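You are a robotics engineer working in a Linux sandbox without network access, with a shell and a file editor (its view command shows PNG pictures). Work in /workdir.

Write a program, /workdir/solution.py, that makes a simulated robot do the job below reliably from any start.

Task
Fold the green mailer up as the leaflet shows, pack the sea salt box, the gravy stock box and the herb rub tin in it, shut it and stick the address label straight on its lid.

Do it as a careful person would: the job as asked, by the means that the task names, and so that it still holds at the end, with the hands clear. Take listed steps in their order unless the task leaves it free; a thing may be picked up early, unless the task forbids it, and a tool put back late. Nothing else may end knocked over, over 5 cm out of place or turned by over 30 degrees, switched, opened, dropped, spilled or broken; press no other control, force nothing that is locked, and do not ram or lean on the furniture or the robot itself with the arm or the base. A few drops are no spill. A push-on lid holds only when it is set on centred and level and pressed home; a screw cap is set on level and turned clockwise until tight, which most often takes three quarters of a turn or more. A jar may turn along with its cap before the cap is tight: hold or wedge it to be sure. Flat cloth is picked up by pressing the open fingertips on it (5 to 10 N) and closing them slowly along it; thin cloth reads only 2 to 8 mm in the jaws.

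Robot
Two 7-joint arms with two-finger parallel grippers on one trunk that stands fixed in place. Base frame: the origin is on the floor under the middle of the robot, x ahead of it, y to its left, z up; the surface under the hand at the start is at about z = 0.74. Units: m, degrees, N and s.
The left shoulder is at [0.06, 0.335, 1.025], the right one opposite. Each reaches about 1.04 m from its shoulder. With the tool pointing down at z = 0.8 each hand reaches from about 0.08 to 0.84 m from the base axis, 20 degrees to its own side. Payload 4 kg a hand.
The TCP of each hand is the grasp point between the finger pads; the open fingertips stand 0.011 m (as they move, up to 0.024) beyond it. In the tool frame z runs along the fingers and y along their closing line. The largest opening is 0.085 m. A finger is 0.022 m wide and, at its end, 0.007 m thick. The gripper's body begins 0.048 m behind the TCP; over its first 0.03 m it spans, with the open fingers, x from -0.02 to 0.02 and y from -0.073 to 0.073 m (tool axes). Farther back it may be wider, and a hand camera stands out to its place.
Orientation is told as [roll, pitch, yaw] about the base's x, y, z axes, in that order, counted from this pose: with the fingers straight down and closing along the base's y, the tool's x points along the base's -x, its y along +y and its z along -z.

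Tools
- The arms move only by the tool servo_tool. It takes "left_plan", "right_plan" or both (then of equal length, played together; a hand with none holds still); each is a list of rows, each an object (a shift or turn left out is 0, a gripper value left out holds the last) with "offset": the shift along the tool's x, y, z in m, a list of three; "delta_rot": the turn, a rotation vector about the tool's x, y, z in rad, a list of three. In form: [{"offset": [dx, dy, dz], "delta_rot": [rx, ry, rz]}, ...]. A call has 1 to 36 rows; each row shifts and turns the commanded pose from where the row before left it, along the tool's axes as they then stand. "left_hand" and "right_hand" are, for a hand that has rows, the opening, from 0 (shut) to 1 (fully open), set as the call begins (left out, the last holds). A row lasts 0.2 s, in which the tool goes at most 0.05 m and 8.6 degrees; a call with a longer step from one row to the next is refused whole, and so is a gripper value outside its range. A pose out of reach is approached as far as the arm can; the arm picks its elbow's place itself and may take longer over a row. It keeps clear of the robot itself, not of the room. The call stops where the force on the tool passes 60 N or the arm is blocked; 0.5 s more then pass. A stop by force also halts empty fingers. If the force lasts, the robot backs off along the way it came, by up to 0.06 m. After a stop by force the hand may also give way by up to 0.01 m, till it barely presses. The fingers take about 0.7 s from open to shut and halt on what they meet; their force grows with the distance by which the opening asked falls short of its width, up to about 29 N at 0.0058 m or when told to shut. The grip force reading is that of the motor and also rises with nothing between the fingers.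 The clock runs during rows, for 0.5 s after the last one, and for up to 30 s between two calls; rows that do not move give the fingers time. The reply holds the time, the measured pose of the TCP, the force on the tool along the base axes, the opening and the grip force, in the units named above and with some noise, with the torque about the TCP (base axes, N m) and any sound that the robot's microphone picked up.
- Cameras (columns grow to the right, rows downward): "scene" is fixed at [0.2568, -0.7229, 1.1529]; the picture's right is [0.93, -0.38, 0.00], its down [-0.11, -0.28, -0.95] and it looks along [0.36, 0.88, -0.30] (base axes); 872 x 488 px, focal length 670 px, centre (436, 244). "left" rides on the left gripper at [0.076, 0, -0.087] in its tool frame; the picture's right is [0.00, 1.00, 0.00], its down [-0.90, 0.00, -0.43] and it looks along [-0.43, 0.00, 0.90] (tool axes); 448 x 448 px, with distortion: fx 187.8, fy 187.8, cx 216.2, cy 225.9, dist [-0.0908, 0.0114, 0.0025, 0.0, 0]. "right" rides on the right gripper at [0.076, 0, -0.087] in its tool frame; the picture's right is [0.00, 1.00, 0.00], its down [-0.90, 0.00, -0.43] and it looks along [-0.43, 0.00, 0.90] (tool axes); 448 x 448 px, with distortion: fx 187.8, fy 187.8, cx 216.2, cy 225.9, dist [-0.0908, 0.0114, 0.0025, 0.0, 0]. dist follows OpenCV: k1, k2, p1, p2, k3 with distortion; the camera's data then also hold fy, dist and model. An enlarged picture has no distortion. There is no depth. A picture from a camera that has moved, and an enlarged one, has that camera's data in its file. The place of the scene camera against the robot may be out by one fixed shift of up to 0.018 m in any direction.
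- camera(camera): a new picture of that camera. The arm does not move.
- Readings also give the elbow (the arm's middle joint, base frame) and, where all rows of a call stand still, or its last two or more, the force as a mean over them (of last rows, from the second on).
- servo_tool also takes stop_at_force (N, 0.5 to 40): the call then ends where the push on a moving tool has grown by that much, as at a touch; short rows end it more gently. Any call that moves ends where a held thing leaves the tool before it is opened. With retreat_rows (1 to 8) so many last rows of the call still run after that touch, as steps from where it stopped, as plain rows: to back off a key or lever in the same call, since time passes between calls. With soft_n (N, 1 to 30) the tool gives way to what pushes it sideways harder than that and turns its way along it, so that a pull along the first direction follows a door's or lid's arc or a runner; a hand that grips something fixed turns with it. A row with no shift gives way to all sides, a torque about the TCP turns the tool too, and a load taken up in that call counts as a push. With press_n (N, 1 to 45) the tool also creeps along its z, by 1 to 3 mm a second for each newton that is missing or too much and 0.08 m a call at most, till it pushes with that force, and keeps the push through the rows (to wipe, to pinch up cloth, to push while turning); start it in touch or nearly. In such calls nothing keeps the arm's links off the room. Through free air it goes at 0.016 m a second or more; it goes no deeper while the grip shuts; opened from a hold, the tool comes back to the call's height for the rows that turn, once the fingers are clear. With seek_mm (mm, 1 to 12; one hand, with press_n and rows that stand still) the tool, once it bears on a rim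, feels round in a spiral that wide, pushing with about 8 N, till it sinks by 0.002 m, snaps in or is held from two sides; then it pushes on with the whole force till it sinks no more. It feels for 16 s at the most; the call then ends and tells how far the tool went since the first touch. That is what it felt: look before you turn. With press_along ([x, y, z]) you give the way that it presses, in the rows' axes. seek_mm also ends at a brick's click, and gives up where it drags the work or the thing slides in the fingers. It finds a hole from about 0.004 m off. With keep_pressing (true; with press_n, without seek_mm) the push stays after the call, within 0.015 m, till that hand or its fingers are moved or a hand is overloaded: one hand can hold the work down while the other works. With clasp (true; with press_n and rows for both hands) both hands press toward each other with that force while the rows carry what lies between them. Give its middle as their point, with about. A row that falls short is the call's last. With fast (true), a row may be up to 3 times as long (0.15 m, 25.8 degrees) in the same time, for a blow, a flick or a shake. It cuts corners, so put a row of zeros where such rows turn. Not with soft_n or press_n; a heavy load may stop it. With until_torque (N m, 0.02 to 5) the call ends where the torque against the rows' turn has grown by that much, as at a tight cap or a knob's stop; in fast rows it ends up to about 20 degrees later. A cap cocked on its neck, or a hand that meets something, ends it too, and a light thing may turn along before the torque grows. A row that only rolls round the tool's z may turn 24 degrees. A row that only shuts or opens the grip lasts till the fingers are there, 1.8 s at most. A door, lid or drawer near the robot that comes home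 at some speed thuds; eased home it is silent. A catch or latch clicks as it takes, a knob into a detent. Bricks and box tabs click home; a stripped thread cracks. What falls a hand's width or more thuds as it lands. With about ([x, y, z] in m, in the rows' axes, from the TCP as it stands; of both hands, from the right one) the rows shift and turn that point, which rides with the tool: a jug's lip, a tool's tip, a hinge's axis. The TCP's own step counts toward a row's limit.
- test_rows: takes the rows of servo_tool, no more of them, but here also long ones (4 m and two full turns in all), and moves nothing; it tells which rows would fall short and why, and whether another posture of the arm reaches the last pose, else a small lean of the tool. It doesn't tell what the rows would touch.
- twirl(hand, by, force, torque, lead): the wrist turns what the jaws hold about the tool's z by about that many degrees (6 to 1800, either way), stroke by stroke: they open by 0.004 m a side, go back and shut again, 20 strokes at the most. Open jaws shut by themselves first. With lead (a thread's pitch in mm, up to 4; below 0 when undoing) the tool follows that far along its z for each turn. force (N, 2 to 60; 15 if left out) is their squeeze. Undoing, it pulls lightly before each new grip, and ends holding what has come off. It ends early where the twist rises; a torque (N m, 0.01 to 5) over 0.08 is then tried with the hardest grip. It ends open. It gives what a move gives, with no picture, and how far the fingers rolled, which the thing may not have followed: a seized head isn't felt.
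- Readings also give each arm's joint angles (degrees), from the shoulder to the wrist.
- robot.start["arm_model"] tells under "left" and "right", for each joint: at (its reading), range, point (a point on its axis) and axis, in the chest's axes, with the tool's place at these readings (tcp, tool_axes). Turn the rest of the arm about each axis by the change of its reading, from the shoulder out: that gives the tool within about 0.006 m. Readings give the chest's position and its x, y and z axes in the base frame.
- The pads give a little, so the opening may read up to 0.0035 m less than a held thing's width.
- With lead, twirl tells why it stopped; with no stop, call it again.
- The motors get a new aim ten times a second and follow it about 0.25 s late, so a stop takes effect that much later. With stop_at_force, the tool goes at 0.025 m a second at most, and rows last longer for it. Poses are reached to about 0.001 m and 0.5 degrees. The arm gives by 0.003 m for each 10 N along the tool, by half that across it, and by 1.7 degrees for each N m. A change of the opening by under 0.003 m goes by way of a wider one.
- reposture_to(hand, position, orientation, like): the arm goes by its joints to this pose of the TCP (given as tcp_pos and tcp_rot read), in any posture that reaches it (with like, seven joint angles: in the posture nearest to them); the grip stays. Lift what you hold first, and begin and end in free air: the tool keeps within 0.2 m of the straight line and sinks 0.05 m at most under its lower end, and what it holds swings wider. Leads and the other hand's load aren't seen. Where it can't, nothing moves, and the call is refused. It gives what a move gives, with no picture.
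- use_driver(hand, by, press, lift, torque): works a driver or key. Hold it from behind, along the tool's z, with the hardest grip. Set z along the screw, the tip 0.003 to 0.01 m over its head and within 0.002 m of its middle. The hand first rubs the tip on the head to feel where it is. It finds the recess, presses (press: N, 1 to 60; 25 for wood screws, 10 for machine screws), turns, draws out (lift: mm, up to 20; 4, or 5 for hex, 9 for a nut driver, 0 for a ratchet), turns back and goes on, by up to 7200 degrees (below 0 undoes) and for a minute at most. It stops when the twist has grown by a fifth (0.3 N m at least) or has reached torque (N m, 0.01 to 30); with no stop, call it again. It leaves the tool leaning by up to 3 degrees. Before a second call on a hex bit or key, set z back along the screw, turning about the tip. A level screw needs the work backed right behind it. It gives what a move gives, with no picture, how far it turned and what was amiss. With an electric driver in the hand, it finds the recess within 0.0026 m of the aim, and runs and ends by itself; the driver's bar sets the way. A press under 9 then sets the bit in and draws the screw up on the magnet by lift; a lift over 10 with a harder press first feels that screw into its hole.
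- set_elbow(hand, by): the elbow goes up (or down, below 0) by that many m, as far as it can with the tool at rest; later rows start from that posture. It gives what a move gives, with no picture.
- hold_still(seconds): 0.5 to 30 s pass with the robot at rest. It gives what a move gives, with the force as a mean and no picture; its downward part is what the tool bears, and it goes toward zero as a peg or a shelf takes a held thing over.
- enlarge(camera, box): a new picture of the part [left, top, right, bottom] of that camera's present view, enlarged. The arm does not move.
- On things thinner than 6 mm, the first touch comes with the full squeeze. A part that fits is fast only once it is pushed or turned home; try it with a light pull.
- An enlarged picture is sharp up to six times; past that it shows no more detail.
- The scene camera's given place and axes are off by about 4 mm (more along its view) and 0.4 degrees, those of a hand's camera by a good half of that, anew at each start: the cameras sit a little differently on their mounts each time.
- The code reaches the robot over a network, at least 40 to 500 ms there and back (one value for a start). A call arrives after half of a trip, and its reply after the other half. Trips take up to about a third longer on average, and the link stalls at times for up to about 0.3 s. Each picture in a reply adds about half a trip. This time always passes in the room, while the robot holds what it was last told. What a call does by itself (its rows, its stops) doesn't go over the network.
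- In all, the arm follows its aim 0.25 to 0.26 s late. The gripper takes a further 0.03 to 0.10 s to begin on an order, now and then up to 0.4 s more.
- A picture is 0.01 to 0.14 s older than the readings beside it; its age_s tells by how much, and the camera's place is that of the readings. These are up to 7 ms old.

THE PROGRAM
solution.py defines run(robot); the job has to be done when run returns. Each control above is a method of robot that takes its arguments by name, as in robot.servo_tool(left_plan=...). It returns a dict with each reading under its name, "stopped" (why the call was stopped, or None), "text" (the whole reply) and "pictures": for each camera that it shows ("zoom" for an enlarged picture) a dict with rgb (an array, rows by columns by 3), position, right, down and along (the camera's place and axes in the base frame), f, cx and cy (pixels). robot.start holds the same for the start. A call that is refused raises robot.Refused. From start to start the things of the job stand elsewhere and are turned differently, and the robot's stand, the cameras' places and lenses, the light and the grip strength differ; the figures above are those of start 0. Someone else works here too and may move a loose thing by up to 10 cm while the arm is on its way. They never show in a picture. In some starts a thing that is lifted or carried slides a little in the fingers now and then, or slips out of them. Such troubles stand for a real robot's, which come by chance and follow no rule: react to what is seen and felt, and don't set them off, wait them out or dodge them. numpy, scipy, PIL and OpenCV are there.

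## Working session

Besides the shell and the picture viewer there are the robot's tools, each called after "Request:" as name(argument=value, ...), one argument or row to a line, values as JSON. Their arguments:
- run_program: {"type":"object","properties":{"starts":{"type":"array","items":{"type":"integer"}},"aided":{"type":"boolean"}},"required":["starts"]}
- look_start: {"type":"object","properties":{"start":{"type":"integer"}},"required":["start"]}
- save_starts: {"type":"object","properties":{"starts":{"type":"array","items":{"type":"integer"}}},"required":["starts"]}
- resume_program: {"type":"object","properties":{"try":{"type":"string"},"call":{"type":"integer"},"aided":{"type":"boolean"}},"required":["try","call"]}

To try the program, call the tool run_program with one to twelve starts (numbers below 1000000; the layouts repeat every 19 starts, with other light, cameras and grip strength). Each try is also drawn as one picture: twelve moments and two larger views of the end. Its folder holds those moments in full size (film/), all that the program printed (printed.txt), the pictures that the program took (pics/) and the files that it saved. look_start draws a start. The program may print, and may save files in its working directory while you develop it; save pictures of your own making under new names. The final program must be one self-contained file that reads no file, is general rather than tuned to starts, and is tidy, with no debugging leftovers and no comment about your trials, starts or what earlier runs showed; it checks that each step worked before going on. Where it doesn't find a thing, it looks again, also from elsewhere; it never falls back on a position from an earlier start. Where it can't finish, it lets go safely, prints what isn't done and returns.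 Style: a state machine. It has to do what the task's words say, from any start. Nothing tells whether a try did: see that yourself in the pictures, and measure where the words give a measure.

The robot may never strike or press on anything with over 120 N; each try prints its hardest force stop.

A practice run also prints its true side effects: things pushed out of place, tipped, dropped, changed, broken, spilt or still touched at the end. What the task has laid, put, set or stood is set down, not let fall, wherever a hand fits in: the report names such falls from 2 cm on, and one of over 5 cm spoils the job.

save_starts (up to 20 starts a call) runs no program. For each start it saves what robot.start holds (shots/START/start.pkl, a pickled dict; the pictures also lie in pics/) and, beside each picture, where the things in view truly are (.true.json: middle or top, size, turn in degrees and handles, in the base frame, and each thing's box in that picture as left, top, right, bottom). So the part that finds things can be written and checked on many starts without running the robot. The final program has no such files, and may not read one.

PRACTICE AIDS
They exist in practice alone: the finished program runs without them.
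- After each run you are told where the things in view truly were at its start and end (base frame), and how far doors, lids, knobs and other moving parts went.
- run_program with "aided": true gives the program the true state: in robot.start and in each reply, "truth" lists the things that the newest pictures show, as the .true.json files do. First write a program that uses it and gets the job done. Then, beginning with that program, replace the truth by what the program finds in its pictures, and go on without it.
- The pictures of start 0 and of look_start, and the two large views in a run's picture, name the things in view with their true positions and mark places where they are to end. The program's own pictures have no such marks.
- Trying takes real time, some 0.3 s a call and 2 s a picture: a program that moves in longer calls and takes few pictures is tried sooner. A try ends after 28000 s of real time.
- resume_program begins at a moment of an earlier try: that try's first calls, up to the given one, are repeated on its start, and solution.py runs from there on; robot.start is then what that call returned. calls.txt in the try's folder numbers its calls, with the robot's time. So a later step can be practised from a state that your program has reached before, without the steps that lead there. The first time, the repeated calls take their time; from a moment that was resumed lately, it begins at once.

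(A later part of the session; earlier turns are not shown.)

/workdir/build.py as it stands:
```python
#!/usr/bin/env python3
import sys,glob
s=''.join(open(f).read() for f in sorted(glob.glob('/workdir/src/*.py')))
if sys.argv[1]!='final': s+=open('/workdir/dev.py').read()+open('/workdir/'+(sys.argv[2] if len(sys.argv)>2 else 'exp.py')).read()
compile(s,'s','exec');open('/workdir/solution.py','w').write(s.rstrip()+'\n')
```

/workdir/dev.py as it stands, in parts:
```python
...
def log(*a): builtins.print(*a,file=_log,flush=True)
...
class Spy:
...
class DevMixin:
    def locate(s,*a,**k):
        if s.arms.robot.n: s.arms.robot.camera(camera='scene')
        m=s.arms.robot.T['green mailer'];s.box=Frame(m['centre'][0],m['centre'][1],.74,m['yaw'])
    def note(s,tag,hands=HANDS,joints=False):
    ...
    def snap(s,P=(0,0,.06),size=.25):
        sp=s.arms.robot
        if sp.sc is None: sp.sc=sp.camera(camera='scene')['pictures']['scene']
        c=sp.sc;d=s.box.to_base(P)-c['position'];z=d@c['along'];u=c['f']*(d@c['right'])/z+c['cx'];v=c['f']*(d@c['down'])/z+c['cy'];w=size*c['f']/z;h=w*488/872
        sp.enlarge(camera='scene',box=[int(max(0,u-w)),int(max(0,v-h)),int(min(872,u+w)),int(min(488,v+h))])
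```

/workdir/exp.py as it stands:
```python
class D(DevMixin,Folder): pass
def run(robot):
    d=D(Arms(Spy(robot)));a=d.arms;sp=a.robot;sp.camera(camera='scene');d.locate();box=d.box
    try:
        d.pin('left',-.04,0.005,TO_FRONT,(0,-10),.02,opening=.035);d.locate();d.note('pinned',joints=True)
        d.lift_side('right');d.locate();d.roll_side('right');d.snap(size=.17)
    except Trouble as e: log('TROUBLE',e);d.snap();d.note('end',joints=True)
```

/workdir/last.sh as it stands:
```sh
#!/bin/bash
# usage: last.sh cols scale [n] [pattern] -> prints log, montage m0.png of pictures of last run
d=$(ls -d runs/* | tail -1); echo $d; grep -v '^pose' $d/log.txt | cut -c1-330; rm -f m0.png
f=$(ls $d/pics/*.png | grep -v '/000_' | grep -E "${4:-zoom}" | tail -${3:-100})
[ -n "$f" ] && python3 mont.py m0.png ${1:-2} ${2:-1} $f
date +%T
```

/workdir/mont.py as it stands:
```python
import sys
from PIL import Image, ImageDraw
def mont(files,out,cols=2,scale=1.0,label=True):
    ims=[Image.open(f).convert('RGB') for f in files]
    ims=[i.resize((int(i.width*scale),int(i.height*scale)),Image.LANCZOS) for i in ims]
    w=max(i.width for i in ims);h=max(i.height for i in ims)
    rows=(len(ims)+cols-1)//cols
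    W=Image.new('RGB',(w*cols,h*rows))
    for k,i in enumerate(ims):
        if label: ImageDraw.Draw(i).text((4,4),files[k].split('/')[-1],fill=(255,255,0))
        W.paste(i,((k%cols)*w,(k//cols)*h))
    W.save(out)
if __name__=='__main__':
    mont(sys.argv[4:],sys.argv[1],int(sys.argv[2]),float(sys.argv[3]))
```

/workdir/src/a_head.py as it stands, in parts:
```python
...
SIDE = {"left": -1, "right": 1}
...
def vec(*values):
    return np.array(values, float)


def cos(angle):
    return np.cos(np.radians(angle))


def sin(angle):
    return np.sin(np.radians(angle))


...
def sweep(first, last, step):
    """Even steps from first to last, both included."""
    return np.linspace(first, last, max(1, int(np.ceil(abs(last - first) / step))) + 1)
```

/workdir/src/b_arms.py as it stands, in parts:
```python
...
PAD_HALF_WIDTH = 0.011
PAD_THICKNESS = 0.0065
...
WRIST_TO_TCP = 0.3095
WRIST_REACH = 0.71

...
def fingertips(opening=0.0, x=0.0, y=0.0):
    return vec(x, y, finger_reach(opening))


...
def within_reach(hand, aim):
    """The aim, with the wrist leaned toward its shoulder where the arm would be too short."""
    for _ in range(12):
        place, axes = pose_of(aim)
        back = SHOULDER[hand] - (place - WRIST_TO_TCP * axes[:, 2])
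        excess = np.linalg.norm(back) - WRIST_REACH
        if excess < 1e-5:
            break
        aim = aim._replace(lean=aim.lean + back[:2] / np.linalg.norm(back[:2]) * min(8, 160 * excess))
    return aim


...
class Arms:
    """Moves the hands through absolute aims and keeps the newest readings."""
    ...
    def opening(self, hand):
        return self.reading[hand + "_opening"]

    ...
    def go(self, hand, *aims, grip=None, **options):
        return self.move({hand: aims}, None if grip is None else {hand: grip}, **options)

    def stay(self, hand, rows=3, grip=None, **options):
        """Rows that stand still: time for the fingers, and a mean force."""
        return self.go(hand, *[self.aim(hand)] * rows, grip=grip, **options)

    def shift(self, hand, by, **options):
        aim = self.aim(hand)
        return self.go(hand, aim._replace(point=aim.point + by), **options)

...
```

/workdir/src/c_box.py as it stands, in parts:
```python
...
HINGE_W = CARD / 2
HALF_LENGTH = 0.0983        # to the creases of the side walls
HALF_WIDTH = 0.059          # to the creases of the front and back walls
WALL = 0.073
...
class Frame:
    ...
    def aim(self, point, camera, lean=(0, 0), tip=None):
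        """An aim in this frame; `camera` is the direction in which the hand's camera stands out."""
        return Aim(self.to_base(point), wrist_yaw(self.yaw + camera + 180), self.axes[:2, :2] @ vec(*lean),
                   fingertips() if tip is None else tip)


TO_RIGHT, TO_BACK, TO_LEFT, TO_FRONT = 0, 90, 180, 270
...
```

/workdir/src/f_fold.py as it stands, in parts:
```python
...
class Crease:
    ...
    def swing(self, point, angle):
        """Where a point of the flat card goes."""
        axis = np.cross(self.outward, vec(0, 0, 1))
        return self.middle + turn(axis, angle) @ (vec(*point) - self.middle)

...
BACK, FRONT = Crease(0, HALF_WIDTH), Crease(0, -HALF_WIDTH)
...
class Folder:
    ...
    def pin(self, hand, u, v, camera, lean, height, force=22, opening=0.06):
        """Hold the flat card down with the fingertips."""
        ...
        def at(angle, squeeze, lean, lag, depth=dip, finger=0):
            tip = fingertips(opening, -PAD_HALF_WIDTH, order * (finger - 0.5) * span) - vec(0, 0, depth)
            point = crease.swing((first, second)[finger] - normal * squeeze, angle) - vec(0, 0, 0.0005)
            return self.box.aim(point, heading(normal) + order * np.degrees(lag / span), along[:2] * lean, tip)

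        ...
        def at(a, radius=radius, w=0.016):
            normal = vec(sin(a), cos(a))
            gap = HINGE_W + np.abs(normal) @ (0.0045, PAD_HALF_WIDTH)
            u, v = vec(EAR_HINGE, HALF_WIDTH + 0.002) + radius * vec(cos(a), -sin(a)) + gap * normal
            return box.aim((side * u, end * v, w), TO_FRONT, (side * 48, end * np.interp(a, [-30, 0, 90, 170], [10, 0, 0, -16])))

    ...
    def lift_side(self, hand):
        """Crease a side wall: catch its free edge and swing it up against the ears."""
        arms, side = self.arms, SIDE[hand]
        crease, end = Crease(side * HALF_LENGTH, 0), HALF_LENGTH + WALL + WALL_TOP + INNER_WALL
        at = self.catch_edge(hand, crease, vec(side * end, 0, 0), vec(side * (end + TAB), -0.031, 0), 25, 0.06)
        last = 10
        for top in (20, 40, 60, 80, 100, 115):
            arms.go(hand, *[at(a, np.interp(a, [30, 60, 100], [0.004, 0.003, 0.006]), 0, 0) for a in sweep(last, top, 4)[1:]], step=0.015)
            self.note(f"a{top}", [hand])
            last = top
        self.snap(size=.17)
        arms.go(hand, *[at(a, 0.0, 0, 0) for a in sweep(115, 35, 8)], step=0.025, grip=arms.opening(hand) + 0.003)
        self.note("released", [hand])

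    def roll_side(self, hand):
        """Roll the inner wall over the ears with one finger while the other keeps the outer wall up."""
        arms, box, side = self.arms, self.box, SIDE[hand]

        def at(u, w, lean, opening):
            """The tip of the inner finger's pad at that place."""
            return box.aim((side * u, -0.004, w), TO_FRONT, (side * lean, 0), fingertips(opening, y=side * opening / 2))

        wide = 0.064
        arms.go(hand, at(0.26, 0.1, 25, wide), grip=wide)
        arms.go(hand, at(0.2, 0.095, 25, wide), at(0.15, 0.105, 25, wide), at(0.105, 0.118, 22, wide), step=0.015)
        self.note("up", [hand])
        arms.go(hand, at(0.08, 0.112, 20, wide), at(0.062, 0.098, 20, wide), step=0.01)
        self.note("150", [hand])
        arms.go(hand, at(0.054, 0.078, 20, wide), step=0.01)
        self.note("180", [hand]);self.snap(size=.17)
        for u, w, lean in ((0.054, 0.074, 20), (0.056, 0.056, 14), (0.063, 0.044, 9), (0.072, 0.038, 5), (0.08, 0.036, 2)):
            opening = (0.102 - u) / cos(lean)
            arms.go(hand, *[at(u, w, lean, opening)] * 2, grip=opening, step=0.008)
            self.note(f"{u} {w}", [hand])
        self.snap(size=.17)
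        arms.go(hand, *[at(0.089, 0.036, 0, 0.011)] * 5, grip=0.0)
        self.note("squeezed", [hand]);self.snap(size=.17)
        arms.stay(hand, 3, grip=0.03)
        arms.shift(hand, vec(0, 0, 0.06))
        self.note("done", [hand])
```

View /workdir/start0/pics/000_scene.png

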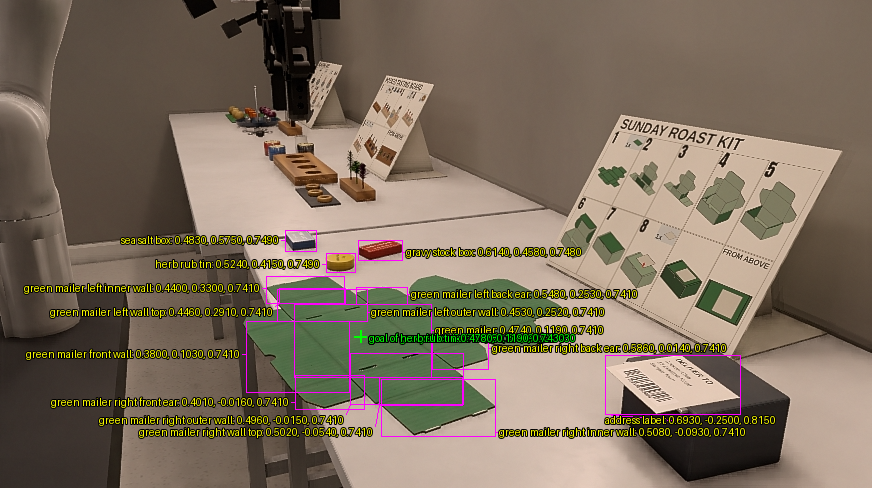

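```bash
cd /workdir && tail -35 runs/033_start4/calls.txt | cut -c1-150; python3 - <<'E'
import re
s=open('src/f_fold.py').read()
old=s[s.index("        last = 10\n        for top in (20, 40"):s.index("    def roll_side")]
new='''        arms.go(hand, *[at(a, np.interp(a, [30, 60, 100], [0.004, 0.003, 0.006]), 0, 0) for a in sweep(12, 100, 4)], step=0.015)
        self.note("raised", [hand])
        arms.go(hand, *[at(a, 0.0, 0, 0) for a in sweep(100, 35, 8)], step=0.025, grip=arms.opening(hand) + 0.003)
        self.note("released", [hand])

'''
s=s.replace(old,new)
open('src/f_fold.py','w').write(s)
E
./build.py dev
```

```text
106 156.5 s servo_tool
107 156.6 s camera
108 156.7 s enlarge
109 158.8 s servo_tool
110 160.2 s servo_tool
111 160.2 s camera
112 160.4 s camera
113 160.5 s camera
114 161.9 s servo_tool
115 163.1 s servo_tool
116 164.3 s servo_tool
117 164.4 s camera
118 164.5 s camera
119 165.9 s servo_tool
120 173.7 s servo_tool
121 175.2 s servo_tool
122 175.3 s camera
123 179.5 s servo_tool
124 179.6 s camera
125 180.9 s servo_tool
126 180.9 s camera
127 182.6 s servo_tool
128 182.7 s camera
129 184.3 s servo_tool
130 184.4 s camera
131 186.1 s servo_tool
132 186.2 s camera
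133 187.8 s servo_tool
134 187.9 s camera
135 189.4 s servo_tool
136 189.5 s camera
137 189.6 s enlarge
138 191.0 s servo_tool
139 191.1 s enlarge
140 191.2 s camera
```

Request:
resume_program(
  try="runs/032_start4",
  call=111,
  aided=true,
)

```text
start 4: the program ran to its end; ended at 216 s after 46 calls; force stops 0; side effects: kit box is still touched; kit box right inner is still touched; picture: runs/034_start4/film.png
truly, at the start (base frame, m): green mailer middle [0.52, 0.013, 0.741], turned -88.0 degrees; sea salt box middle [0.458, 0.334, 0.749], turned -66.0 degrees; green mailer inside top [0.524, 0.013, 0.743], turned -88.0 degrees; gravy stock box middle [0.584, 0.317, 0.748], turned -162.0 degrees; herb rub tin middle [0.677, 0.42, 0.749], turned -176.0 degrees; address label middle [0.627, -0.317, 0.815], turned -104.0 degrees; green mailer right wall top middle [0.527, -0.162, 0.741], turned to 0.0 degrees (shut 90.0, open 0.0); green mailer right outer wall middle [0.526, -0.122, 0.741], turned to -0.0 degrees (shut 90.0, open 0.0); green mailer right inner wall middle [0.529, -0.201, 0.741], turned to 0.0 degrees (shut 90.0, open 0.0); green mailer right front ear middle [0.431, -0.112, 0.741], turned to -0.0 degrees (shut 90.0, open 0.0); green mailer right back ear middle [0.619, -0.104, 0.741], turned to 0.0 degrees (shut 90.0, open 0.0); label feeder middle [0.663, -0.326, 0.777], turned -104.0 degrees; green mailer front wall middle [0.425, 0.009, 0.741], turned to -0.0 degrees (shut 90.0, open 0.0); green mailer back wall middle [0.616, 0.017, 0.741], turned to -0.0 degrees (shut 90.0, open 0.0); green mailer right lid wing middle [0.714, -0.093, 0.741], turned to 0.0 degrees (shut 90.0, open 0.0); green mailer left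 inner wall middle [0.511, 0.227, 0.741], turned to 0.0 degrees (shut 90.0, open 0.0)
truly, at the end (base frame, m): green mailer middle [0.451, -0.002, 0.741], turned -90.0 degrees; sea salt box middle [0.458, 0.334, 0.749], turned -66.0 degrees; green mailer inside top [0.455, -0.002, 0.743], turned -90.0 degrees; gravy stock box middle [0.584, 0.317, 0.748], turned -162.0 degrees; herb rub tin middle [0.677, 0.42, 0.749], turned -176.0 degrees; address label middle [0.627, -0.317, 0.815], turned -104.0 degrees; green mailer right inner wall middle [0.451, -0.1, 0.823], turned to 84.8 degrees (shut 90.0, open 0.0); green mailer right wall top middle [0.451, -0.134, 0.81], turned to 16.5 degrees (shut 90.0, open 0.0); green mailer back wall middle [0.517, -0.002, 0.778], turned to 79.3 degrees (shut 90.0, open 0.0); green mailer right back ear middle [0.49, -0.099, 0.781], turned to 85.7 degrees (shut 90.0, open 0.0); green mailer right outer wall middle [0.451, -0.117, 0.774], turned to 63.1 degrees (shut 90.0, open 0.0); green mailer right front ear middle [0.408, -0.099, 0.783], turned to 86.1 degrees (shut 90.0, open 0.0); green mailer right lid wing middle [0.534, -0.117, 0.869], turned to 0.1 degrees (shut 90.0, open 0.0); green mailer front wall middle [0.382, -0.002, 0.776], turned to 74.1 degrees (shut 90.0, open 0.0); green mailer left outer wall middle [0.451, 0.133, 0.742], turned to 0.4 degrees (shut 90.0, open 0.0); green mailer left back ear middle [0.529, 0.116, 0.774], turned to -28.7 degrees (shut 90.0, open 0.0)
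truly, parts that move: green mailer right wall top turns from 90 (shut) to 0 (open) degrees: 0 at the start, 0 to 31.9 on the way, 16.5 at the end; green mailer right outer wall turns from 90 (shut) to 0 (open) degrees: -0 at the start, -0 to 91.8 on the way, 63.1 at the end; green mailer right inner wall turns from 90 (shut) to 0 (open) degrees: 0 at the start, 0 to 115.2 on the way, 84.8 at the end; green mailer right front ear turns from 90 (shut) to 0 (open) degrees: -0 at the start, -0 to 95.8 on the way, 86.1 at the end; green mailer right back ear turns from 90 (shut) to 0 (open) degrees: 0 at the start, 0 to 98.5 on the way, 85.7 at the end; green mailer front wall turns from 90 (shut) to 0 (open) degrees: -0 at the start, -0 to 74.1 on the way, 74.1 at the end; green mailer back wall turns from 90 (shut) to 0 (open) degrees: -0 at the start, -0 to 79.3 on the way, 79.3 at the end; green mailer right lid wing turns from 90 (shut) to 0 (open) degrees: 0 at the start, 0 to 0.1 on the way, 0.1 at the end
```

```bash
cd /workdir && ./last.sh 2 1
```

```text
runs/034_start4
pinned #7 t164 l[-39,14,4] F[-3.3,-4.4,27.5] o36 [78,61,66,106,-67,52,-166] r[196,-21,66] F[0.1,0.1,0.1] o0 [-59,99,-98,114,64,63,133] box[0,0,1] y0 t0 B=79 F=73 lbe=-29 lfe=-16 rbe=86 rfe=86
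pushed #11 t175 l[-38,14,4] F[-2.5,-3.6,27.5] o36 r[263,-12,0] F[6.7,-0.0,4.1] o25 box[0,0,1] y0 t0 B=79 F=73 lbe=-29 lfe=-16 rbe=86 rfe~86
handed #13 t179 l[-39,14,4] F[-3.0,-3.3,27.7] o36 r[259,-16,11] F[4.6,0.2,0.3] o25 box[0,0,1] y0 t0 B=79 F=73 lbe=-29 lfe=-16 rbe=86 rfe~86 ro=4 rt=7 ri=6
raised #15 t185 r[86,-16,134] F[0.8,0.9,0.0] o25 box[0,0,1] y0 t0 B=79 F=73 lbe=-29 lfe=-16 rbe=98 rfe=95 ro=92 rt=12 ri=10
released #17 t188 r[236,-17,74] F[0.7,0.1,0.3] o28 box[0,0,1] y0 t0 B=79 F=73 lbe=-29 lfe=-16 rbe=86 rfe~95 ro=43
up #21 t198 r[133,-5,106] F[0.5,-0.2,0.6] o64 box[1,-3,1] y-2 t0 B=79 F=73 lbe=-29 lfe=-16 rbe=86 rfe=86 ro=77 rt=12 ri=26
150 #23 t200 r[93,-6,89] F[1.0,1.5,1.7] o64 box[1,-3,1] y-2 t0 B=79 F=73 lbe=-29 lfe=-16 rbe=98 rfe=95 ro=92 rt=21 ri=40
180 #25 t202 r[83,-6,69] F[0.9,0.5,2.4] o64 box[1,-3,1] y-2 t0 B=79 F=73 lbe=-29 lfe=-16 rbe=97 rfe=96 ro=92 rt=30 ri=60
0.054 0.074 #28 t203 r[78,-6,66] F[-0.1,-0.5,1.6] o51 box[1,-3,1] y-2 t0 B=79 F=73 lbe=-29 lfe=-16 rbe=96 rfe=95 ro=91 rt=30 ri=67
0.056 0.056 #30 t204 r[78,-5,52] F[0.3,-0.9,1.2] o47 box[1,-3,1] y-2 t0 B=79 F=73 lbe=-29 lfe=-16 rbe=92 rfe=93 ro=91 rt=30 ri=89
0.063 0.044 #32 t206 r[81,-5,43] F[-0.6,0.3,3.8] o40 box[1,-3,1] y-2 t0 B=79 F=73 lbe=-29 lfe=-16 rbe=93 rfe=93 ro=91 rt=28 ri=108
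0.072 0.038 #34 t207 r[84,-5,42] F[0.6,-3.2,10.1] o35 box[1,-3,1] y-2 t0 B=79 F=73 lbe=-29 lfe=-16 rbe=89 rfe=89 ro=90 rt=29 ri=113
0.08 0.036 #36 t208 r[85,-5,42] F[-7.9,-0.4,8.6] o33 box[1,-3,1] y-2 t0 B=79 F=73 lbe=-29 lfe=-16 rbe=90 rfe=89 ro=90 rt=30 ri=114
squeezed #39 t210 r[86,-5,42] F[-11.1,-0.5,4.8] o31 box[1,-3,1] y-2 t0 B=79 F=74 lbe=-29 lfe=-16 rbe=90 rfe=89 ro=90 rt=32 ri=115
   >> 42 stopped in row 2 (right hand): the held thing left the tool; the commanded pose is now the measured one
done #45 t216 r[96,-4,91] F[0.9,0.2,0.6] o30 box[2,-2,1] y-2 t0 B=79 F=74 lbe=-29 lfe=-16 rbe=86 rfe=86 ro=63 rt=16 ri=85
17:30:16
```

View /workdir/m0.png

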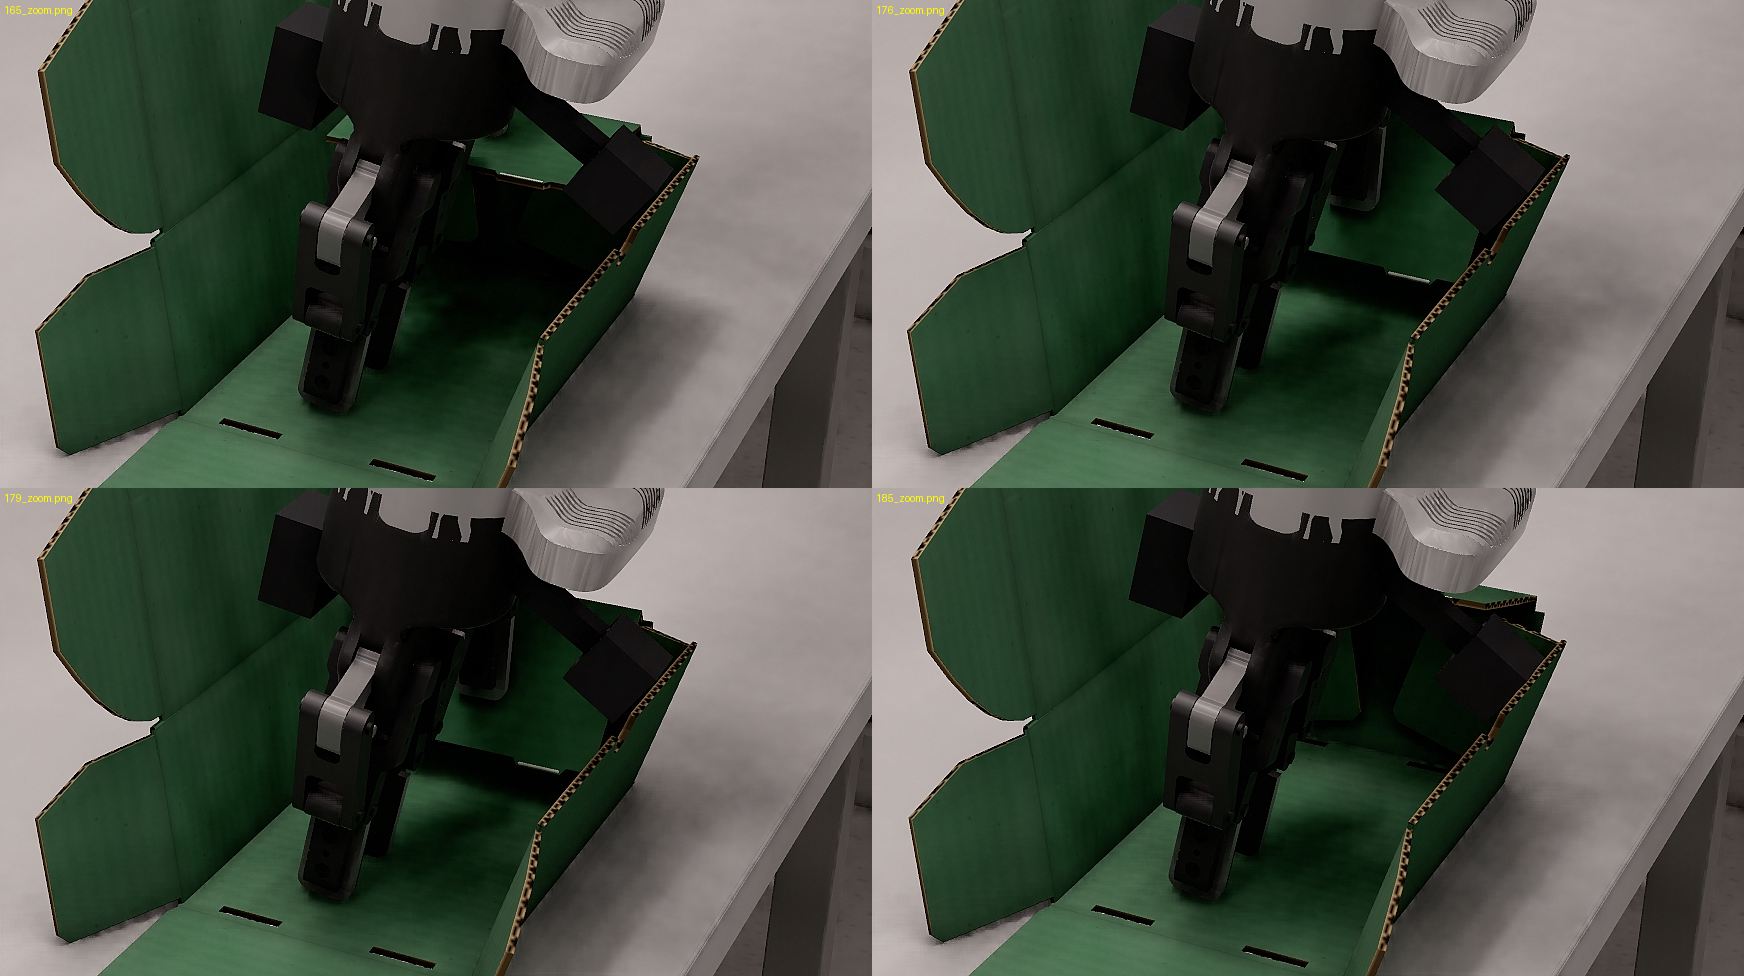

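```bash
cd /workdir
python3 - <<'E'
s=open('src/f_fold.py').read()
s=s[:s.index("    def roll_side")]
s=s.replace('''        self.note("released", [hand])

''','''        arms.shift(hand, self.box.axes @ vec(side * 0.04, 0, 0.0))
        self.note("released", [hand])

''')
s+='''    def straighten(self, hand):
        """Nudge the front and back walls upright, so that their ears lie level."""
        arms, box, side = self.arms, self.box, SIDE[hand]

        def front(a, u=0.06):
            return box.aim(FRONT.swing((side * u, -HALF_WIDTH - 0.06, 0), a), TO_FRONT, (side * 15, -20), fingertips(0, -PAD_HALF_WIDTH))

        def back(a, u=0.115):
            return box.aim(BACK.swing((side * u, HALF_WIDTH + 0.15, 0), a), TO_BACK, (side * 20, 10), fingertips(0, -PAD_HALF_WIDTH))

        arms.go(hand, box.aim((side * 0.22, -0.05, 0.12), TO_FRONT, (side * 15, 0)), grip=0)
        arms.go(hand, box.aim((side * 0.22, 0.03, 0.14), TO_BACK, (side * 20, 0)), back(60, 0.22), back(60))
        arms.go(hand, *[back(a) for a in sweep(60, 95, 5)], step=0.012)
        self.note("back", [hand])
        arms.go(hand, back(70), back(65, 0.22), step=0.03)
        arms.go(hand, box.aim((side * 0.22, 0.03, 0.14), TO_BACK, (side * 20, 0)), box.aim((side * 0.22, -0.13, 0.1), TO_FRONT, (side * 15, -20)), front(35, 0.1), front(50))
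        arms.go(hand, *[front(a) for a in sweep(50, 93, 6)], step=0.008)
        self.note("front", [hand])
        arms.go(hand, front(60), front(40), box.aim((side * 0.22, -0.13, 0.08), TO_FRONT, (side * 15, -20)), step=0.03)
        self.note("straight", [hand])

    def roll_side(self, hand):
        """Roll the inner wall over the ears with one finger while the other keeps the outer wall up."""
        arms, box, side = self.arms, self.box, SIDE[hand]
        top = vec(HALF_LENGTH, WALL + HINGE_W)

        def at(place, lean, opening, back=0.0):
            """The tip of the inner finger at that place: its pad's side, or so much behind that."""
            tip = fingertips(opening, y=side * (opening / 2 + back))
            return box.aim((side * place[0], -0.004, place[1]), TO_FRONT, (side * lean, 0), tip)

        def round_top(a, radius=0.017):
            place = top + radius * vec(-sin(a), cos(a)) + HINGE_W * vec(cos(a), sin(a))
            return at(place, np.interp(a, [30, 90], [40, 15]), wide, PAD_THICKNESS)

        wide = 0.035
        arms.go(hand, at((0.27, 0.07), 40, wide), grip=wide)
        arms.go(hand, *[at((HALF_LENGTH + 0.004 + 0.095 * cos(a), 0.095 * sin(a)), 40, wide, PAD_THICKNESS) for a in sweep(35, 85, 10)], step=0.02)
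        self.note("up", [hand])
        last = -10
        for a in (15, 45, 70, 90):
            arms.go(hand, *[round_top(b) for b in sweep(last, a, 10)[1:]], step=0.004)
            self.note(f"top{a}", [hand])
            last = a
        self.snap(size=.17)
        arms.go(hand, at((0.066, 0.075), 0, wide), step=0.005)
        self.note("level", [hand])
        for w in (0.06, 0.042):
            arms.go(hand, at((0.066, w), 0, wide), step=0.005)
            self.note(f"down{w}", [hand])
        self.snap(size=.17)
        for opening in (0.026, 0.018):
            arms.go(hand, *[at((0.1008 - opening, 0.04), 0, opening)] * 2, grip=opening, step=0.008)
            self.note(f"{opening}", [hand])
        arms.go(hand, *[at((0.0895, 0.038), 0, 0.011)] * 5, grip=0.0)
        self.note("squeezed", [hand]);self.snap(size=.17)
        arms.stay(hand, 3, grip=0.03)
        self.note("opened", [hand])
        arms.shift(hand, vec(0, 0, 0.06))
        self.note("done", [hand])
'''
open('src/f_fold.py','w').write(s)
E
cat > exp.py <<'E'
class D(DevMixin,Folder): pass
def run(robot):
    d=D(Arms(Spy(robot)));a=d.arms;sp=a.robot;sp.camera(camera='scene');d.locate();box=d.box
    try:
        d.pin('left',-.04,0.005,TO_FRONT,(0,-10),.02,opening=.035);d.locate();d.note('pinned',joints=True)
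        d.straighten('right');d.lift_side('right');d.locate();d.roll_side('right');d.snap(size=.17)
    except Trouble as e: log('TROUBLE',e);d.snap();d.note('end',joints=True)
E
./build.py dev
```

```text
(no output)
```

Request:
resume_program(
  try="runs/032_start4",
  call=111,
  aided=true,
)

```text
start 4: the program ran to its end; ended at 186 s after 15 calls; force stops 0; side effects: kit box is still touched; picture: runs/035_start4/film.png
truly, at the start (base frame, m): green mailer middle [0.52, 0.013, 0.741], turned -88.0 degrees; sea salt box middle [0.458, 0.334, 0.749], turned -66.0 degrees; green mailer inside top [0.524, 0.013, 0.743], turned -88.0 degrees; gravy stock box middle [0.584, 0.317, 0.748], turned -162.0 degrees; herb rub tin middle [0.677, 0.42, 0.749], turned -176.0 degrees; address label middle [0.627, -0.317, 0.815], turned -104.0 degrees; green mailer right wall top middle [0.527, -0.162, 0.741], turned to 0.0 degrees (shut 90.0, open 0.0); green mailer right outer wall middle [0.526, -0.122, 0.741], turned to -0.0 degrees (shut 90.0, open 0.0); green mailer right inner wall middle [0.529, -0.201, 0.741], turned to 0.0 degrees (shut 90.0, open 0.0); green mailer right front ear middle [0.431, -0.112, 0.741], turned to -0.0 degrees (shut 90.0, open 0.0); green mailer right back ear middle [0.619, -0.104, 0.741], turned to 0.0 degrees (shut 90.0, open 0.0); label feeder middle [0.663, -0.326, 0.777], turned -104.0 degrees; green mailer front wall middle [0.425, 0.009, 0.741], turned to -0.0 degrees (shut 90.0, open 0.0); green mailer back wall middle [0.616, 0.017, 0.741], turned to -0.0 degrees (shut 90.0, open 0.0); green mailer right lid wing middle [0.714, -0.093, 0.741], turned to 0.0 degrees (shut 90.0, open 0.0);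 green mailer left inner wall middle [0.511, 0.227, 0.741], turned to 0.0 degrees (shut 90.0, open 0.0)
truly, at the end (base frame, m): green mailer middle [0.453, 0.0, 0.741], turned -88.0 degrees; sea salt box middle [0.458, 0.334, 0.749], turned -66.0 degrees; green mailer inside top [0.457, 0.0, 0.743], turned -88.0 degrees; gravy stock box middle [0.584, 0.317, 0.748], turned -162.0 degrees; herb rub tin middle [0.677, 0.42, 0.749], turned -176.0 degrees; address label middle [0.627, -0.317, 0.815], turned -104.0 degrees; green mailer back wall middle [0.511, 0.001, 0.778], turned to 90.7 degrees (shut 90.0, open 0.0); green mailer front wall middle [0.383, -0.002, 0.776], turned to 72.9 degrees (shut 90.0, open 0.0); green mailer left outer wall middle [0.449, 0.135, 0.742], turned to 0.2 degrees (shut 90.0, open 0.0); green mailer left back ear middle [0.521, 0.12, 0.777], turned to -29.1 degrees (shut 90.0, open 0.0); green mailer left front ear middle [0.373, 0.118, 0.773], turned to -15.9 degrees (shut 90.0, open 0.0); green mailer lid middle [0.509, 0.001, 0.872], turned to 1.3 degrees (shut 90.0, open 0.0); green mailer left lid wing middle [0.506, 0.116, 0.872], turned to 0.0 degrees (shut 90.0, open 0.0); green mailer right back ear middle [0.488, -0.096, 0.776], turned to 85.6 degrees (shut 90.0, open 0.0); green mailer left wall top middle [0.448, 0.175, 0.742], turned to -0.5 degrees (shut 90.0, open 0.0); green mailer right front ear middle [0.411, -0.098, 0.783], turned to 86.1 degrees (shut 90.0, open 0.0)
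truly, parts that move: green mailer right wall top turns from 90 (shut) to 0 (open) degrees: 0 at the start, 0 to 0 on the way, 0 at the end; green mailer right outer wall turns from 90 (shut) to 0 (open) degrees: -0 at the start, -0 to 0.2 on the way, 0.2 at the end; green mailer right inner wall turns from 90 (shut) to 0 (open) degrees: 0 at the start, 0 to 0 on the way, 0 at the end; green mailer right front ear turns from 90 (shut) to 0 (open) degrees: -0 at the start, -0 to 86.1 on the way, 86.1 at the end; green mailer right back ear turns from 90 (shut) to 0 (open) degrees: 0 at the start, 0 to 85.6 on the way, 85.6 at the end; green mailer front wall turns from 90 (shut) to 0 (open) degrees: -0 at the start, -0 to 72.9 on the way, 72.9 at the end; green mailer back wall turns from 90 (shut) to 0 (open) degrees: -0 at the start, -0 to 92.3 on the way, 90.7 at the end; green mailer right lid wing turns from 90 (shut) to 0 (open) degrees: 0 at the start, 0 to 4.1 on the way, 1.3 at the end
```

```bash
cd /workdir && ./last.sh 2 .7
```

```text
runs/035_start4
pinned #7 t164 l[-39,14,4] F[-3.3,-4.4,27.5] o36 [78,61,66,106,-67,52,-166] r[196,-21,66] F[0.1,0.1,0.1] o0 [-59,99,-98,114,64,63,133] box[0,0,1] y0 t0 B=79 F=73 lbe=-29 lfe=-16 rbe=86 rfe=86
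back #11 t178 r[112,55,148] F[1.3,1.0,-0.6] o0 box[0,0,1] y0 t0 B=92 F=73 L=5 lbe=-29 lfe=-16 rbe=86 rfe~86 rw=4
   >> 13 right hand out of reach, approached as far as the arm can: row 25 (row 25: joint 4 at its end (1 is at the shoulder); short by 0.01 m and 8.0 degrees)
TROUBLE the right hand could not reach its aim
end #15 t186 l[-38,14,4] F[-2.5,-3.5,27.6] o36 [78,61,66,106,-67,52,-166] r[217,-111,106] F[-1.2,-0.3,0.5] o0 [-54,39,-86,145,80,30,65] box[0,0,1] y0 t0 B=91 F=73 lbe=-29 lfe=-16 rbe=86 rfe=86
17:34:29
```

```bash
cd /workdir && python3 - <<'E'
s=open('src/f_fold.py').read()
s=s.replace("TO_FRONT, (side * 15, -20)","TO_FRONT, (side * 15, -8)")
open('src/f_fold.py','w').write(s)
s=open('src/b_arms.py').read()
s=s.replace("WRIST_REACH = 0.71","WRIST_REACH = 0.25, 0.71")
s=s.replace('''with the wrist leaned toward its shoulder where the arm would be too short."""''','''with the wrist leaned where it would be too far from its shoulder or too near."""''')
s=s.replace('''        excess = np.linalg.norm(back) - WRIST_REACH
        if excess < 1e-5:''','''        excess = np.linalg.norm(back) - np.clip(np.linalg.norm(back), *WRIST_REACH)
        if abs(excess) < 1e-5:''')
s=s.replace("min(8, 160 * excess))","np.clip(160 * excess, -8, 8))")
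open('src/b_arms.py','w').write(s)
E
./build.py dev
```

```text
(no output)
```

Request:
resume_program(
  try="runs/032_start4",
  call=111,
  aided=true,
)

```text
start 4: the program ran to its end; ended at 240 s after 48 calls; force stops 1, the hardest at 64 N; side effects: kit box is still touched; kit box right inner is still touched; picture: runs/036_start4/film.png
truly, at the start (base frame, m): green mailer middle [0.52, 0.013, 0.741], turned -88.0 degrees; sea salt box middle [0.458, 0.334, 0.749], turned -66.0 degrees; green mailer inside top [0.524, 0.013, 0.743], turned -88.0 degrees; gravy stock box middle [0.584, 0.317, 0.748], turned -162.0 degrees; herb rub tin middle [0.677, 0.42, 0.749], turned -176.0 degrees; address label middle [0.627, -0.317, 0.815], turned -104.0 degrees; green mailer right wall top middle [0.527, -0.162, 0.741], turned to 0.0 degrees (shut 90.0, open 0.0); green mailer right outer wall middle [0.526, -0.122, 0.741], turned to -0.0 degrees (shut 90.0, open 0.0); green mailer right inner wall middle [0.529, -0.201, 0.741], turned to 0.0 degrees (shut 90.0, open 0.0); green mailer right front ear middle [0.431, -0.112, 0.741], turned to -0.0 degrees (shut 90.0, open 0.0); green mailer right back ear middle [0.619, -0.104, 0.741], turned to 0.0 degrees (shut 90.0, open 0.0); label feeder middle [0.663, -0.326, 0.777], turned -104.0 degrees; green mailer front wall middle [0.425, 0.009, 0.741], turned to -0.0 degrees (shut 90.0, open 0.0); green mailer back wall middle [0.616, 0.017, 0.741], turned to -0.0 degrees (shut 90.0, open 0.0); green mailer right lid wing middle [0.714, -0.093, 0.741], turned to 0.0 degrees (shut 90.0, open 0.0); green mailer left inner wall middle [0.511, 0.227, 0.741], turned to 0.0 degrees (shut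 90.0, open 0.0)
truly, at the end (base frame, m): green mailer middle [0.453, 0.004, 0.741], turned -88.0 degrees; sea salt box middle [0.458, 0.334, 0.749], turned -66.0 degrees; green mailer inside top [0.457, 0.004, 0.743], turned -88.0 degrees; gravy stock box middle [0.584, 0.317, 0.748], turned -162.0 degrees; herb rub tin middle [0.677, 0.42, 0.749], turned -176.0 degrees; address label middle [0.627, -0.317, 0.815], turned -104.0 degrees; green mailer right wall top middle [0.456, -0.091, 0.817], turned to 54.4 degrees (shut 90.0, open 0.0); green mailer right inner wall middle [0.455, -0.055, 0.833], turned to 11.4 degrees (shut 90.0, open 0.0); green mailer right outer wall middle [0.456, -0.094, 0.778], turned to 90.4 degrees (shut 90.0, open 0.0); green mailer back wall middle [0.514, 0.006, 0.778], turned to 87.7 degrees (shut 90.0, open 0.0); green mailer right front ear middle [0.421, -0.092, 0.779], turned to 90.3 degrees (shut 90.0, open 0.0); green mailer right back ear middle [0.49, -0.09, 0.778], turned to 90.1 degrees (shut 90.0, open 0.0); green mailer right lid wing middle [0.519, -0.108, 0.872], turned to 1.2 degrees (shut 90.0, open 0.0); green mailer front wall middle [0.391, 0.002, 0.778], turned to 85.3 degrees (shut 90.0, open 0.0); green mailer left back ear middle [0.523, 0.124, 0.776], turned to -29.1 degrees (shut 90.0, open 0.0); green mailer left outer wall middle [0.449, 0.139, 0.742], turned to 0.0 degrees (shut 90.0, open 0.0)
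truly, parts that move: green mailer right wall top turns from 90 (shut) to 0 (open) degrees: 0 at the start, 0 to 57.7 on the way, 54.4 at the end; green mailer right outer wall turns from 90 (shut) to 0 (open) degrees: -0 at the start, -0 to 90.4 on the way, 90.4 at the end; green mailer right inner wall turns from 90 (shut) to 0 (open) degrees: 0 at the start, 0 to 15.1 on the way, 11.4 at the end; green mailer right front ear turns from 90 (shut) to 0 (open) degrees: -0 at the start, -0 to 90.3 on the way, 90.3 at the end; green mailer right back ear turns from 90 (shut) to 0 (open) degrees: 0 at the start, 0 to 90.1 on the way, 90.1 at the end; green mailer front wall turns from 90 (shut) to 0 (open) degrees: -0 at the start, -0 to 88.5 on the way, 85.3 at the end; green mailer back wall turns from 90 (shut) to 0 (open) degrees: -0 at the start, -0 to 92.3 on the way, 87.7 at the end; green mailer right lid wing turns from 90 (shut) to 0 (open) degrees: 0 at the start, 0 to 5.7 on the way, 1.2 at the end
```

```bash
cd /workdir && ./last.sh 2 .7
```

```text
runs/036_start4
pinned #7 t164 l[-39,16,4] F[-3.7,-3.2,27.1] o36 [78,61,66,106,-67,52,-166] r[196,-20,66] F[0.1,0.1,0.1] o0 [-59,99,-98,114,64,63,133] box[0,0,1] y0 t0 B=79 F=73 lbe=-29 lfe=-16 rbe=86 rfe=86
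back #11 t177 r[112,56,148] F[1.4,1.5,-0.6] o0 box[0,1,1] y0 t0 B=92 F=73 L=5 lbe=-29 lfe=-16 rbe=86 rfe~86 rw=6
front #15 t190 r[58,-72,58] F[-0.1,-0.1,0.6] o0 box[0,1,1] y0 t0 B=90 F=88 lbe=-29 lfe=-16 rbe=86 rfe=86
straight #17 t194 r[219,-133,79] F[0.3,-0.9,0.2] o0 box[0,1,1] y0 t0 B=90 F=86 lbe=-29 lfe=-16 rbe=86 rfe=86
pushed #21 t204 l[-39,16,4] F[-2.3,-2.0,28.1] o36 r[263,-12,0] F[7.5,1.6,4.2] o25 box[0,1,1] y0 t0 B=90 F=86 lbe=-29 lfe=-16 rbe=86 rfe~86
handed #23 t208 l[-39,16,4] F[-2.5,-3.6,27.0] o36 r[259,-16,10] F[4.8,-3.6,-0.3] o25 box[0,1,1] y0 t0 B=90 F=86 lbe=-29 lfe=-16 rbe=86 rfe~86 ro=2 rt=8 ri=8
raised #25 t214 r[86,-16,133] F[1.9,-0.2,0.0] o25 box[0,1,1] y0 t0 B=89 F=86 lbe=-29 lfe=-16 rbe~86 rfe=90 ro=90 rt=14 ri=12
released #28 t218 r[275,-13,73] F[0.8,-0.5,0.0] o28 box[0,1,1] y0 t0 B=89 F=86 lbe=-29 lfe=-16 rbe=86 rfe~90 ro~43
up #32 t228 r[129,-2,78] F[0.9,0.3,0.5] o35 box[0,0,1] y0 t0 B=88 F=86 lbe=-29 lfe=-16 rbe=89 rfe=88 ro=80 rt=8 ri=8
top15 #34 t230 r[113,-4,76] F[1.3,-0.3,1.4] o35 box[0,0,1] y0 t0 B=88 F=86 lbe=-29 lfe=-16 rbe=90 rfe=90 ro=90 rt=8 ri=8
top45 #36 t231 r[108,-4,77] F[3.5,-1.4,4.9] o35 box[0,0,1] y0 t0 B=88 F=86 lbe=-29 lfe=-16 rbe=90 rfe=90 ro=90 rt=20 ri=13
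top70 #38 t232 r[104,-3,76] F[2.4,-1.7,7.0] o35 box[0,0,1] y0 t0 B=88 F=86 lbe=-29 lfe=-16 rbe=90 rfe=90 ro=90 rt=47 ri=15
top90 #40 t234 r[102,-3,76] F[1.1,-1.9,12.7] o36 box[0,0,1] y0 t0 B=88 F=86 lbe=-29 lfe=-16 rbe=90 rfe=90 ro=90 rt=58 ri=10
level #43 t236 r[83,-5,76] F[3.0,0.2,3.3] o37 box[0,0,1] y0 t0 B=88 F=86 lbe=-29 lfe~-16 rbe=90 rfe=90 ro=90 rt=55 ri=13
down0.06 #45 t238 r[83,-4,74] F[5.7,-5.2,29.8] o38 box[0,0,1] y0 t0 B=88 F=86 lbe=-29 lfe~-16 rbe=90 rfe=90 ro=90 rt=55 ri=13
   >> 46 stops so far: 1, the hardest at 64 N | stopped in row 4 (right hand): the force on the tool passed its limit at 64 N (the readings are from after the stop); the commanded pose is now the measured one
TROUBLE the arm was stopped: stopped in row 4 (right hand): the force on the tool passed its limit at 64 N (the readings are from after the stop); the commanded pose is now the measured one
end #48 t240 l[-40,16,5] F[-0.9,-1.3,6.1] o35 [78,60,66,106,-67,52,-166] r[88,-3,71] F[-0.5,0.0,1.6] o30 [-7,67,-83,98,69,81,94] box[-4,0,1] y0 t0 B=88 F=85 lbe=-29 lfe=-16 rbe=90 rfe=90 ro=90 rt=54 ri=11
17:38:43
```

View /workdir/m0.png

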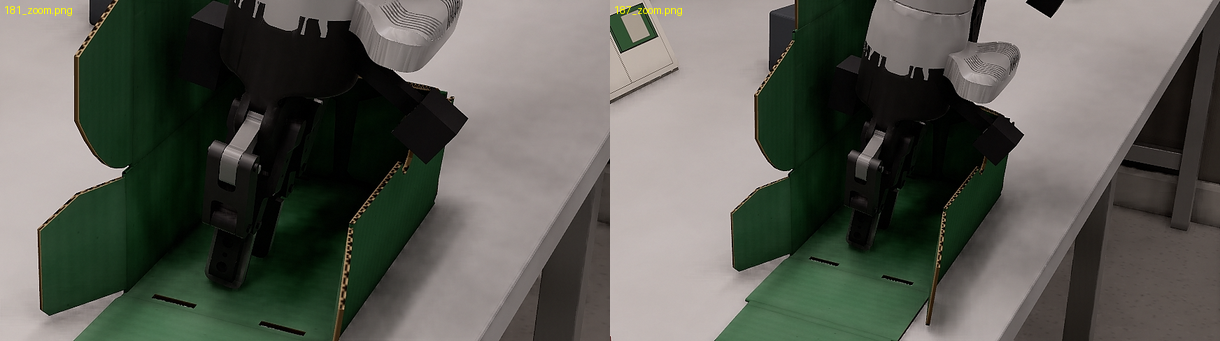

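```bash
cd /workdir
python3 - <<'E'
s=open('src/f_fold.py').read()
s=s[:s.index("        def round_top")]
s+='''        wide = 0.06
        arms.go(hand, at((0.27, 0.07), 25, wide), grip=wide)
        arms.go(hand, *[at((HALF_LENGTH + 0.004 + 0.11 * cos(a), 0.11 * sin(a)), 25, wide, PAD_THICKNESS) for a in sweep(35, 85, 10)], step=0.02)
        self.note("up", [hand])
        for place, lean in (((0.08, 0.106), 22), ((0.064, 0.092), 20), ((0.058, 0.076), 15)):
            arms.go(hand, at(place, lean, wide), step=0.008)
            self.note(f"{place}", [hand])
        for u, w in ((0.06, 0.072), (0.062, 0.058), (0.068, 0.046), (0.076, 0.04), (0.083, 0.038)):
            opening = 0.101 - u
            arms.go(hand, *[at((u, w), 0, opening)] * 2, grip=opening, step=0.006)
            self.note(f"{u} {w}", [hand])
        arms.go(hand, *[at((0.0895, 0.038), 0, 0.011)] * 5, grip=0.0)
        self.note("squeezed", [hand])
        arms.stay(hand, 3, grip=0.03)
        self.note("opened", [hand])
        arms.shift(hand, vec(0, 0, 0.06))
        self.note("done", [hand])
'''
open('src/f_fold.py','w').write(s)
E
cat > exp.py <<'E'
class D(DevMixin,Folder): pass
def run(robot):
    d=D(Arms(Spy(robot)));a=d.arms;sp=a.robot;sp.camera(camera='scene');d.locate();box=d.box
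    try:
        d.roll_side('right');sp.camera(camera='left');sp.camera(camera='right')
    except Trouble as e: log('TROUBLE',e);d.snap();d.note('end',joints=True)
E
./build.py dev
```

```text
(no output)
```

Request:
resume_program(
  try="runs/036_start4",
  call=139,
  aided=true,
)

```text
start 4: the program ran to its end; ended at 247 s after 30 calls; force stops 0; side effects: kit box is still touched; picture: runs/037_start4/film.png
truly, at the start (base frame, m): green mailer middle [0.52, 0.013, 0.741], turned -88.0 degrees; sea salt box middle [0.458, 0.334, 0.749], turned -66.0 degrees; green mailer inside top [0.524, 0.013, 0.743], turned -88.0 degrees; gravy stock box middle [0.584, 0.317, 0.748], turned -162.0 degrees; herb rub tin middle [0.677, 0.42, 0.749], turned -176.0 degrees; address label middle [0.627, -0.317, 0.815], turned -104.0 degrees; green mailer right wall top middle [0.527, -0.162, 0.741], turned to 0.0 degrees (shut 90.0, open 0.0); green mailer right outer wall middle [0.526, -0.122, 0.741], turned to -0.0 degrees (shut 90.0, open 0.0); green mailer right inner wall middle [0.529, -0.201, 0.741], turned to 0.0 degrees (shut 90.0, open 0.0); green mailer right front ear middle [0.431, -0.112, 0.741], turned to -0.0 degrees (shut 90.0, open 0.0); green mailer right back ear middle [0.619, -0.104, 0.741], turned to 0.0 degrees (shut 90.0, open 0.0); label feeder middle [0.663, -0.326, 0.777], turned -104.0 degrees; green mailer front wall middle [0.425, 0.009, 0.741], turned to -0.0 degrees (shut 90.0, open 0.0); green mailer back wall middle [0.616, 0.017, 0.741], turned to -0.0 degrees (shut 90.0, open 0.0); green mailer right lid wing middle [0.714, -0.093, 0.741], turned to 0.0 degrees (shut 90.0, open 0.0); green mailer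 left inner wall middle [0.511, 0.227, 0.741], turned to 0.0 degrees (shut 90.0, open 0.0)
truly, at the end (base frame, m): green mailer middle [0.453, -0.006, 0.741], turned -88.0 degrees; sea salt box middle [0.458, 0.334, 0.749], turned -66.0 degrees; green mailer inside top [0.457, -0.006, 0.743], turned -88.0 degrees; gravy stock box middle [0.584, 0.317, 0.748], turned -162.0 degrees; herb rub tin middle [0.677, 0.42, 0.749], turned -176.0 degrees; address label middle [0.627, -0.317, 0.815], turned -104.0 degrees; green mailer right inner wall middle [0.457, -0.117, 0.824], turned to 39.8 degrees (shut 90.0, open 0.0); green mailer back wall middle [0.513, -0.004, 0.778], turned to 87.7 degrees (shut 90.0, open 0.0); green mailer right lid wing middle [0.52, -0.118, 0.872], turned to 1.2 degrees (shut 90.0, open 0.0); green mailer right wall top middle [0.458, -0.149, 0.802], turned to 57.5 degrees (shut 90.0, open 0.0); green mailer front wall middle [0.391, -0.008, 0.778], turned to 85.9 degrees (shut 90.0, open 0.0); green mailer right front ear middle [0.421, -0.104, 0.778], turned to 86.1 degrees (shut 90.0, open 0.0); green mailer right back ear middle [0.49, -0.102, 0.778], turned to 85.7 degrees (shut 90.0, open 0.0); green mailer left outer wall middle [0.448, 0.129, 0.742], turned to 0.1 degrees (shut 90.0, open 0.0); green mailer left back ear middle [0.522, 0.115, 0.776], turned to -29.0 degrees (shut 90.0, open 0.0); green mailer right outer wall middle [0.457, -0.127, 0.77], turned to 51.2 degrees (shut 90.0, open 0.0)
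truly, parts that move: green mailer right wall top turns from 90 (shut) to 0 (open) degrees: 0 at the start, 0 to 99.2 on the way, 57.5 at the end; green mailer right outer wall turns from 90 (shut) to 0 (open) degrees: -0 at the start, -0 to 90.3 on the way, 51.2 at the end; green mailer right inner wall turns from 90 (shut) to 0 (open) degrees: 0 at the start, 0 to 74.6 on the way, 39.8 at the end; green mailer right front ear turns from 90 (shut) to 0 (open) degrees: -0 at the start, -0 to 90.1 on the way, 86.1 at the end; green mailer right back ear turns from 90 (shut) to 0 (open) degrees: 0 at the start, 0 to 90.1 on the way, 85.7 at the end; green mailer front wall turns from 90 (shut) to 0 (open) degrees: -0 at the start, -0 to 88.5 on the way, 85.9 at the end; green mailer back wall turns from 90 (shut) to 0 (open) degrees: -0 at the start, -0 to 92.3 on the way, 87.7 at the end; green mailer right lid wing turns from 90 (shut) to 0 (open) degrees: 0 at the start, 0 to 5.7 on the way, 1.2 at the end
```

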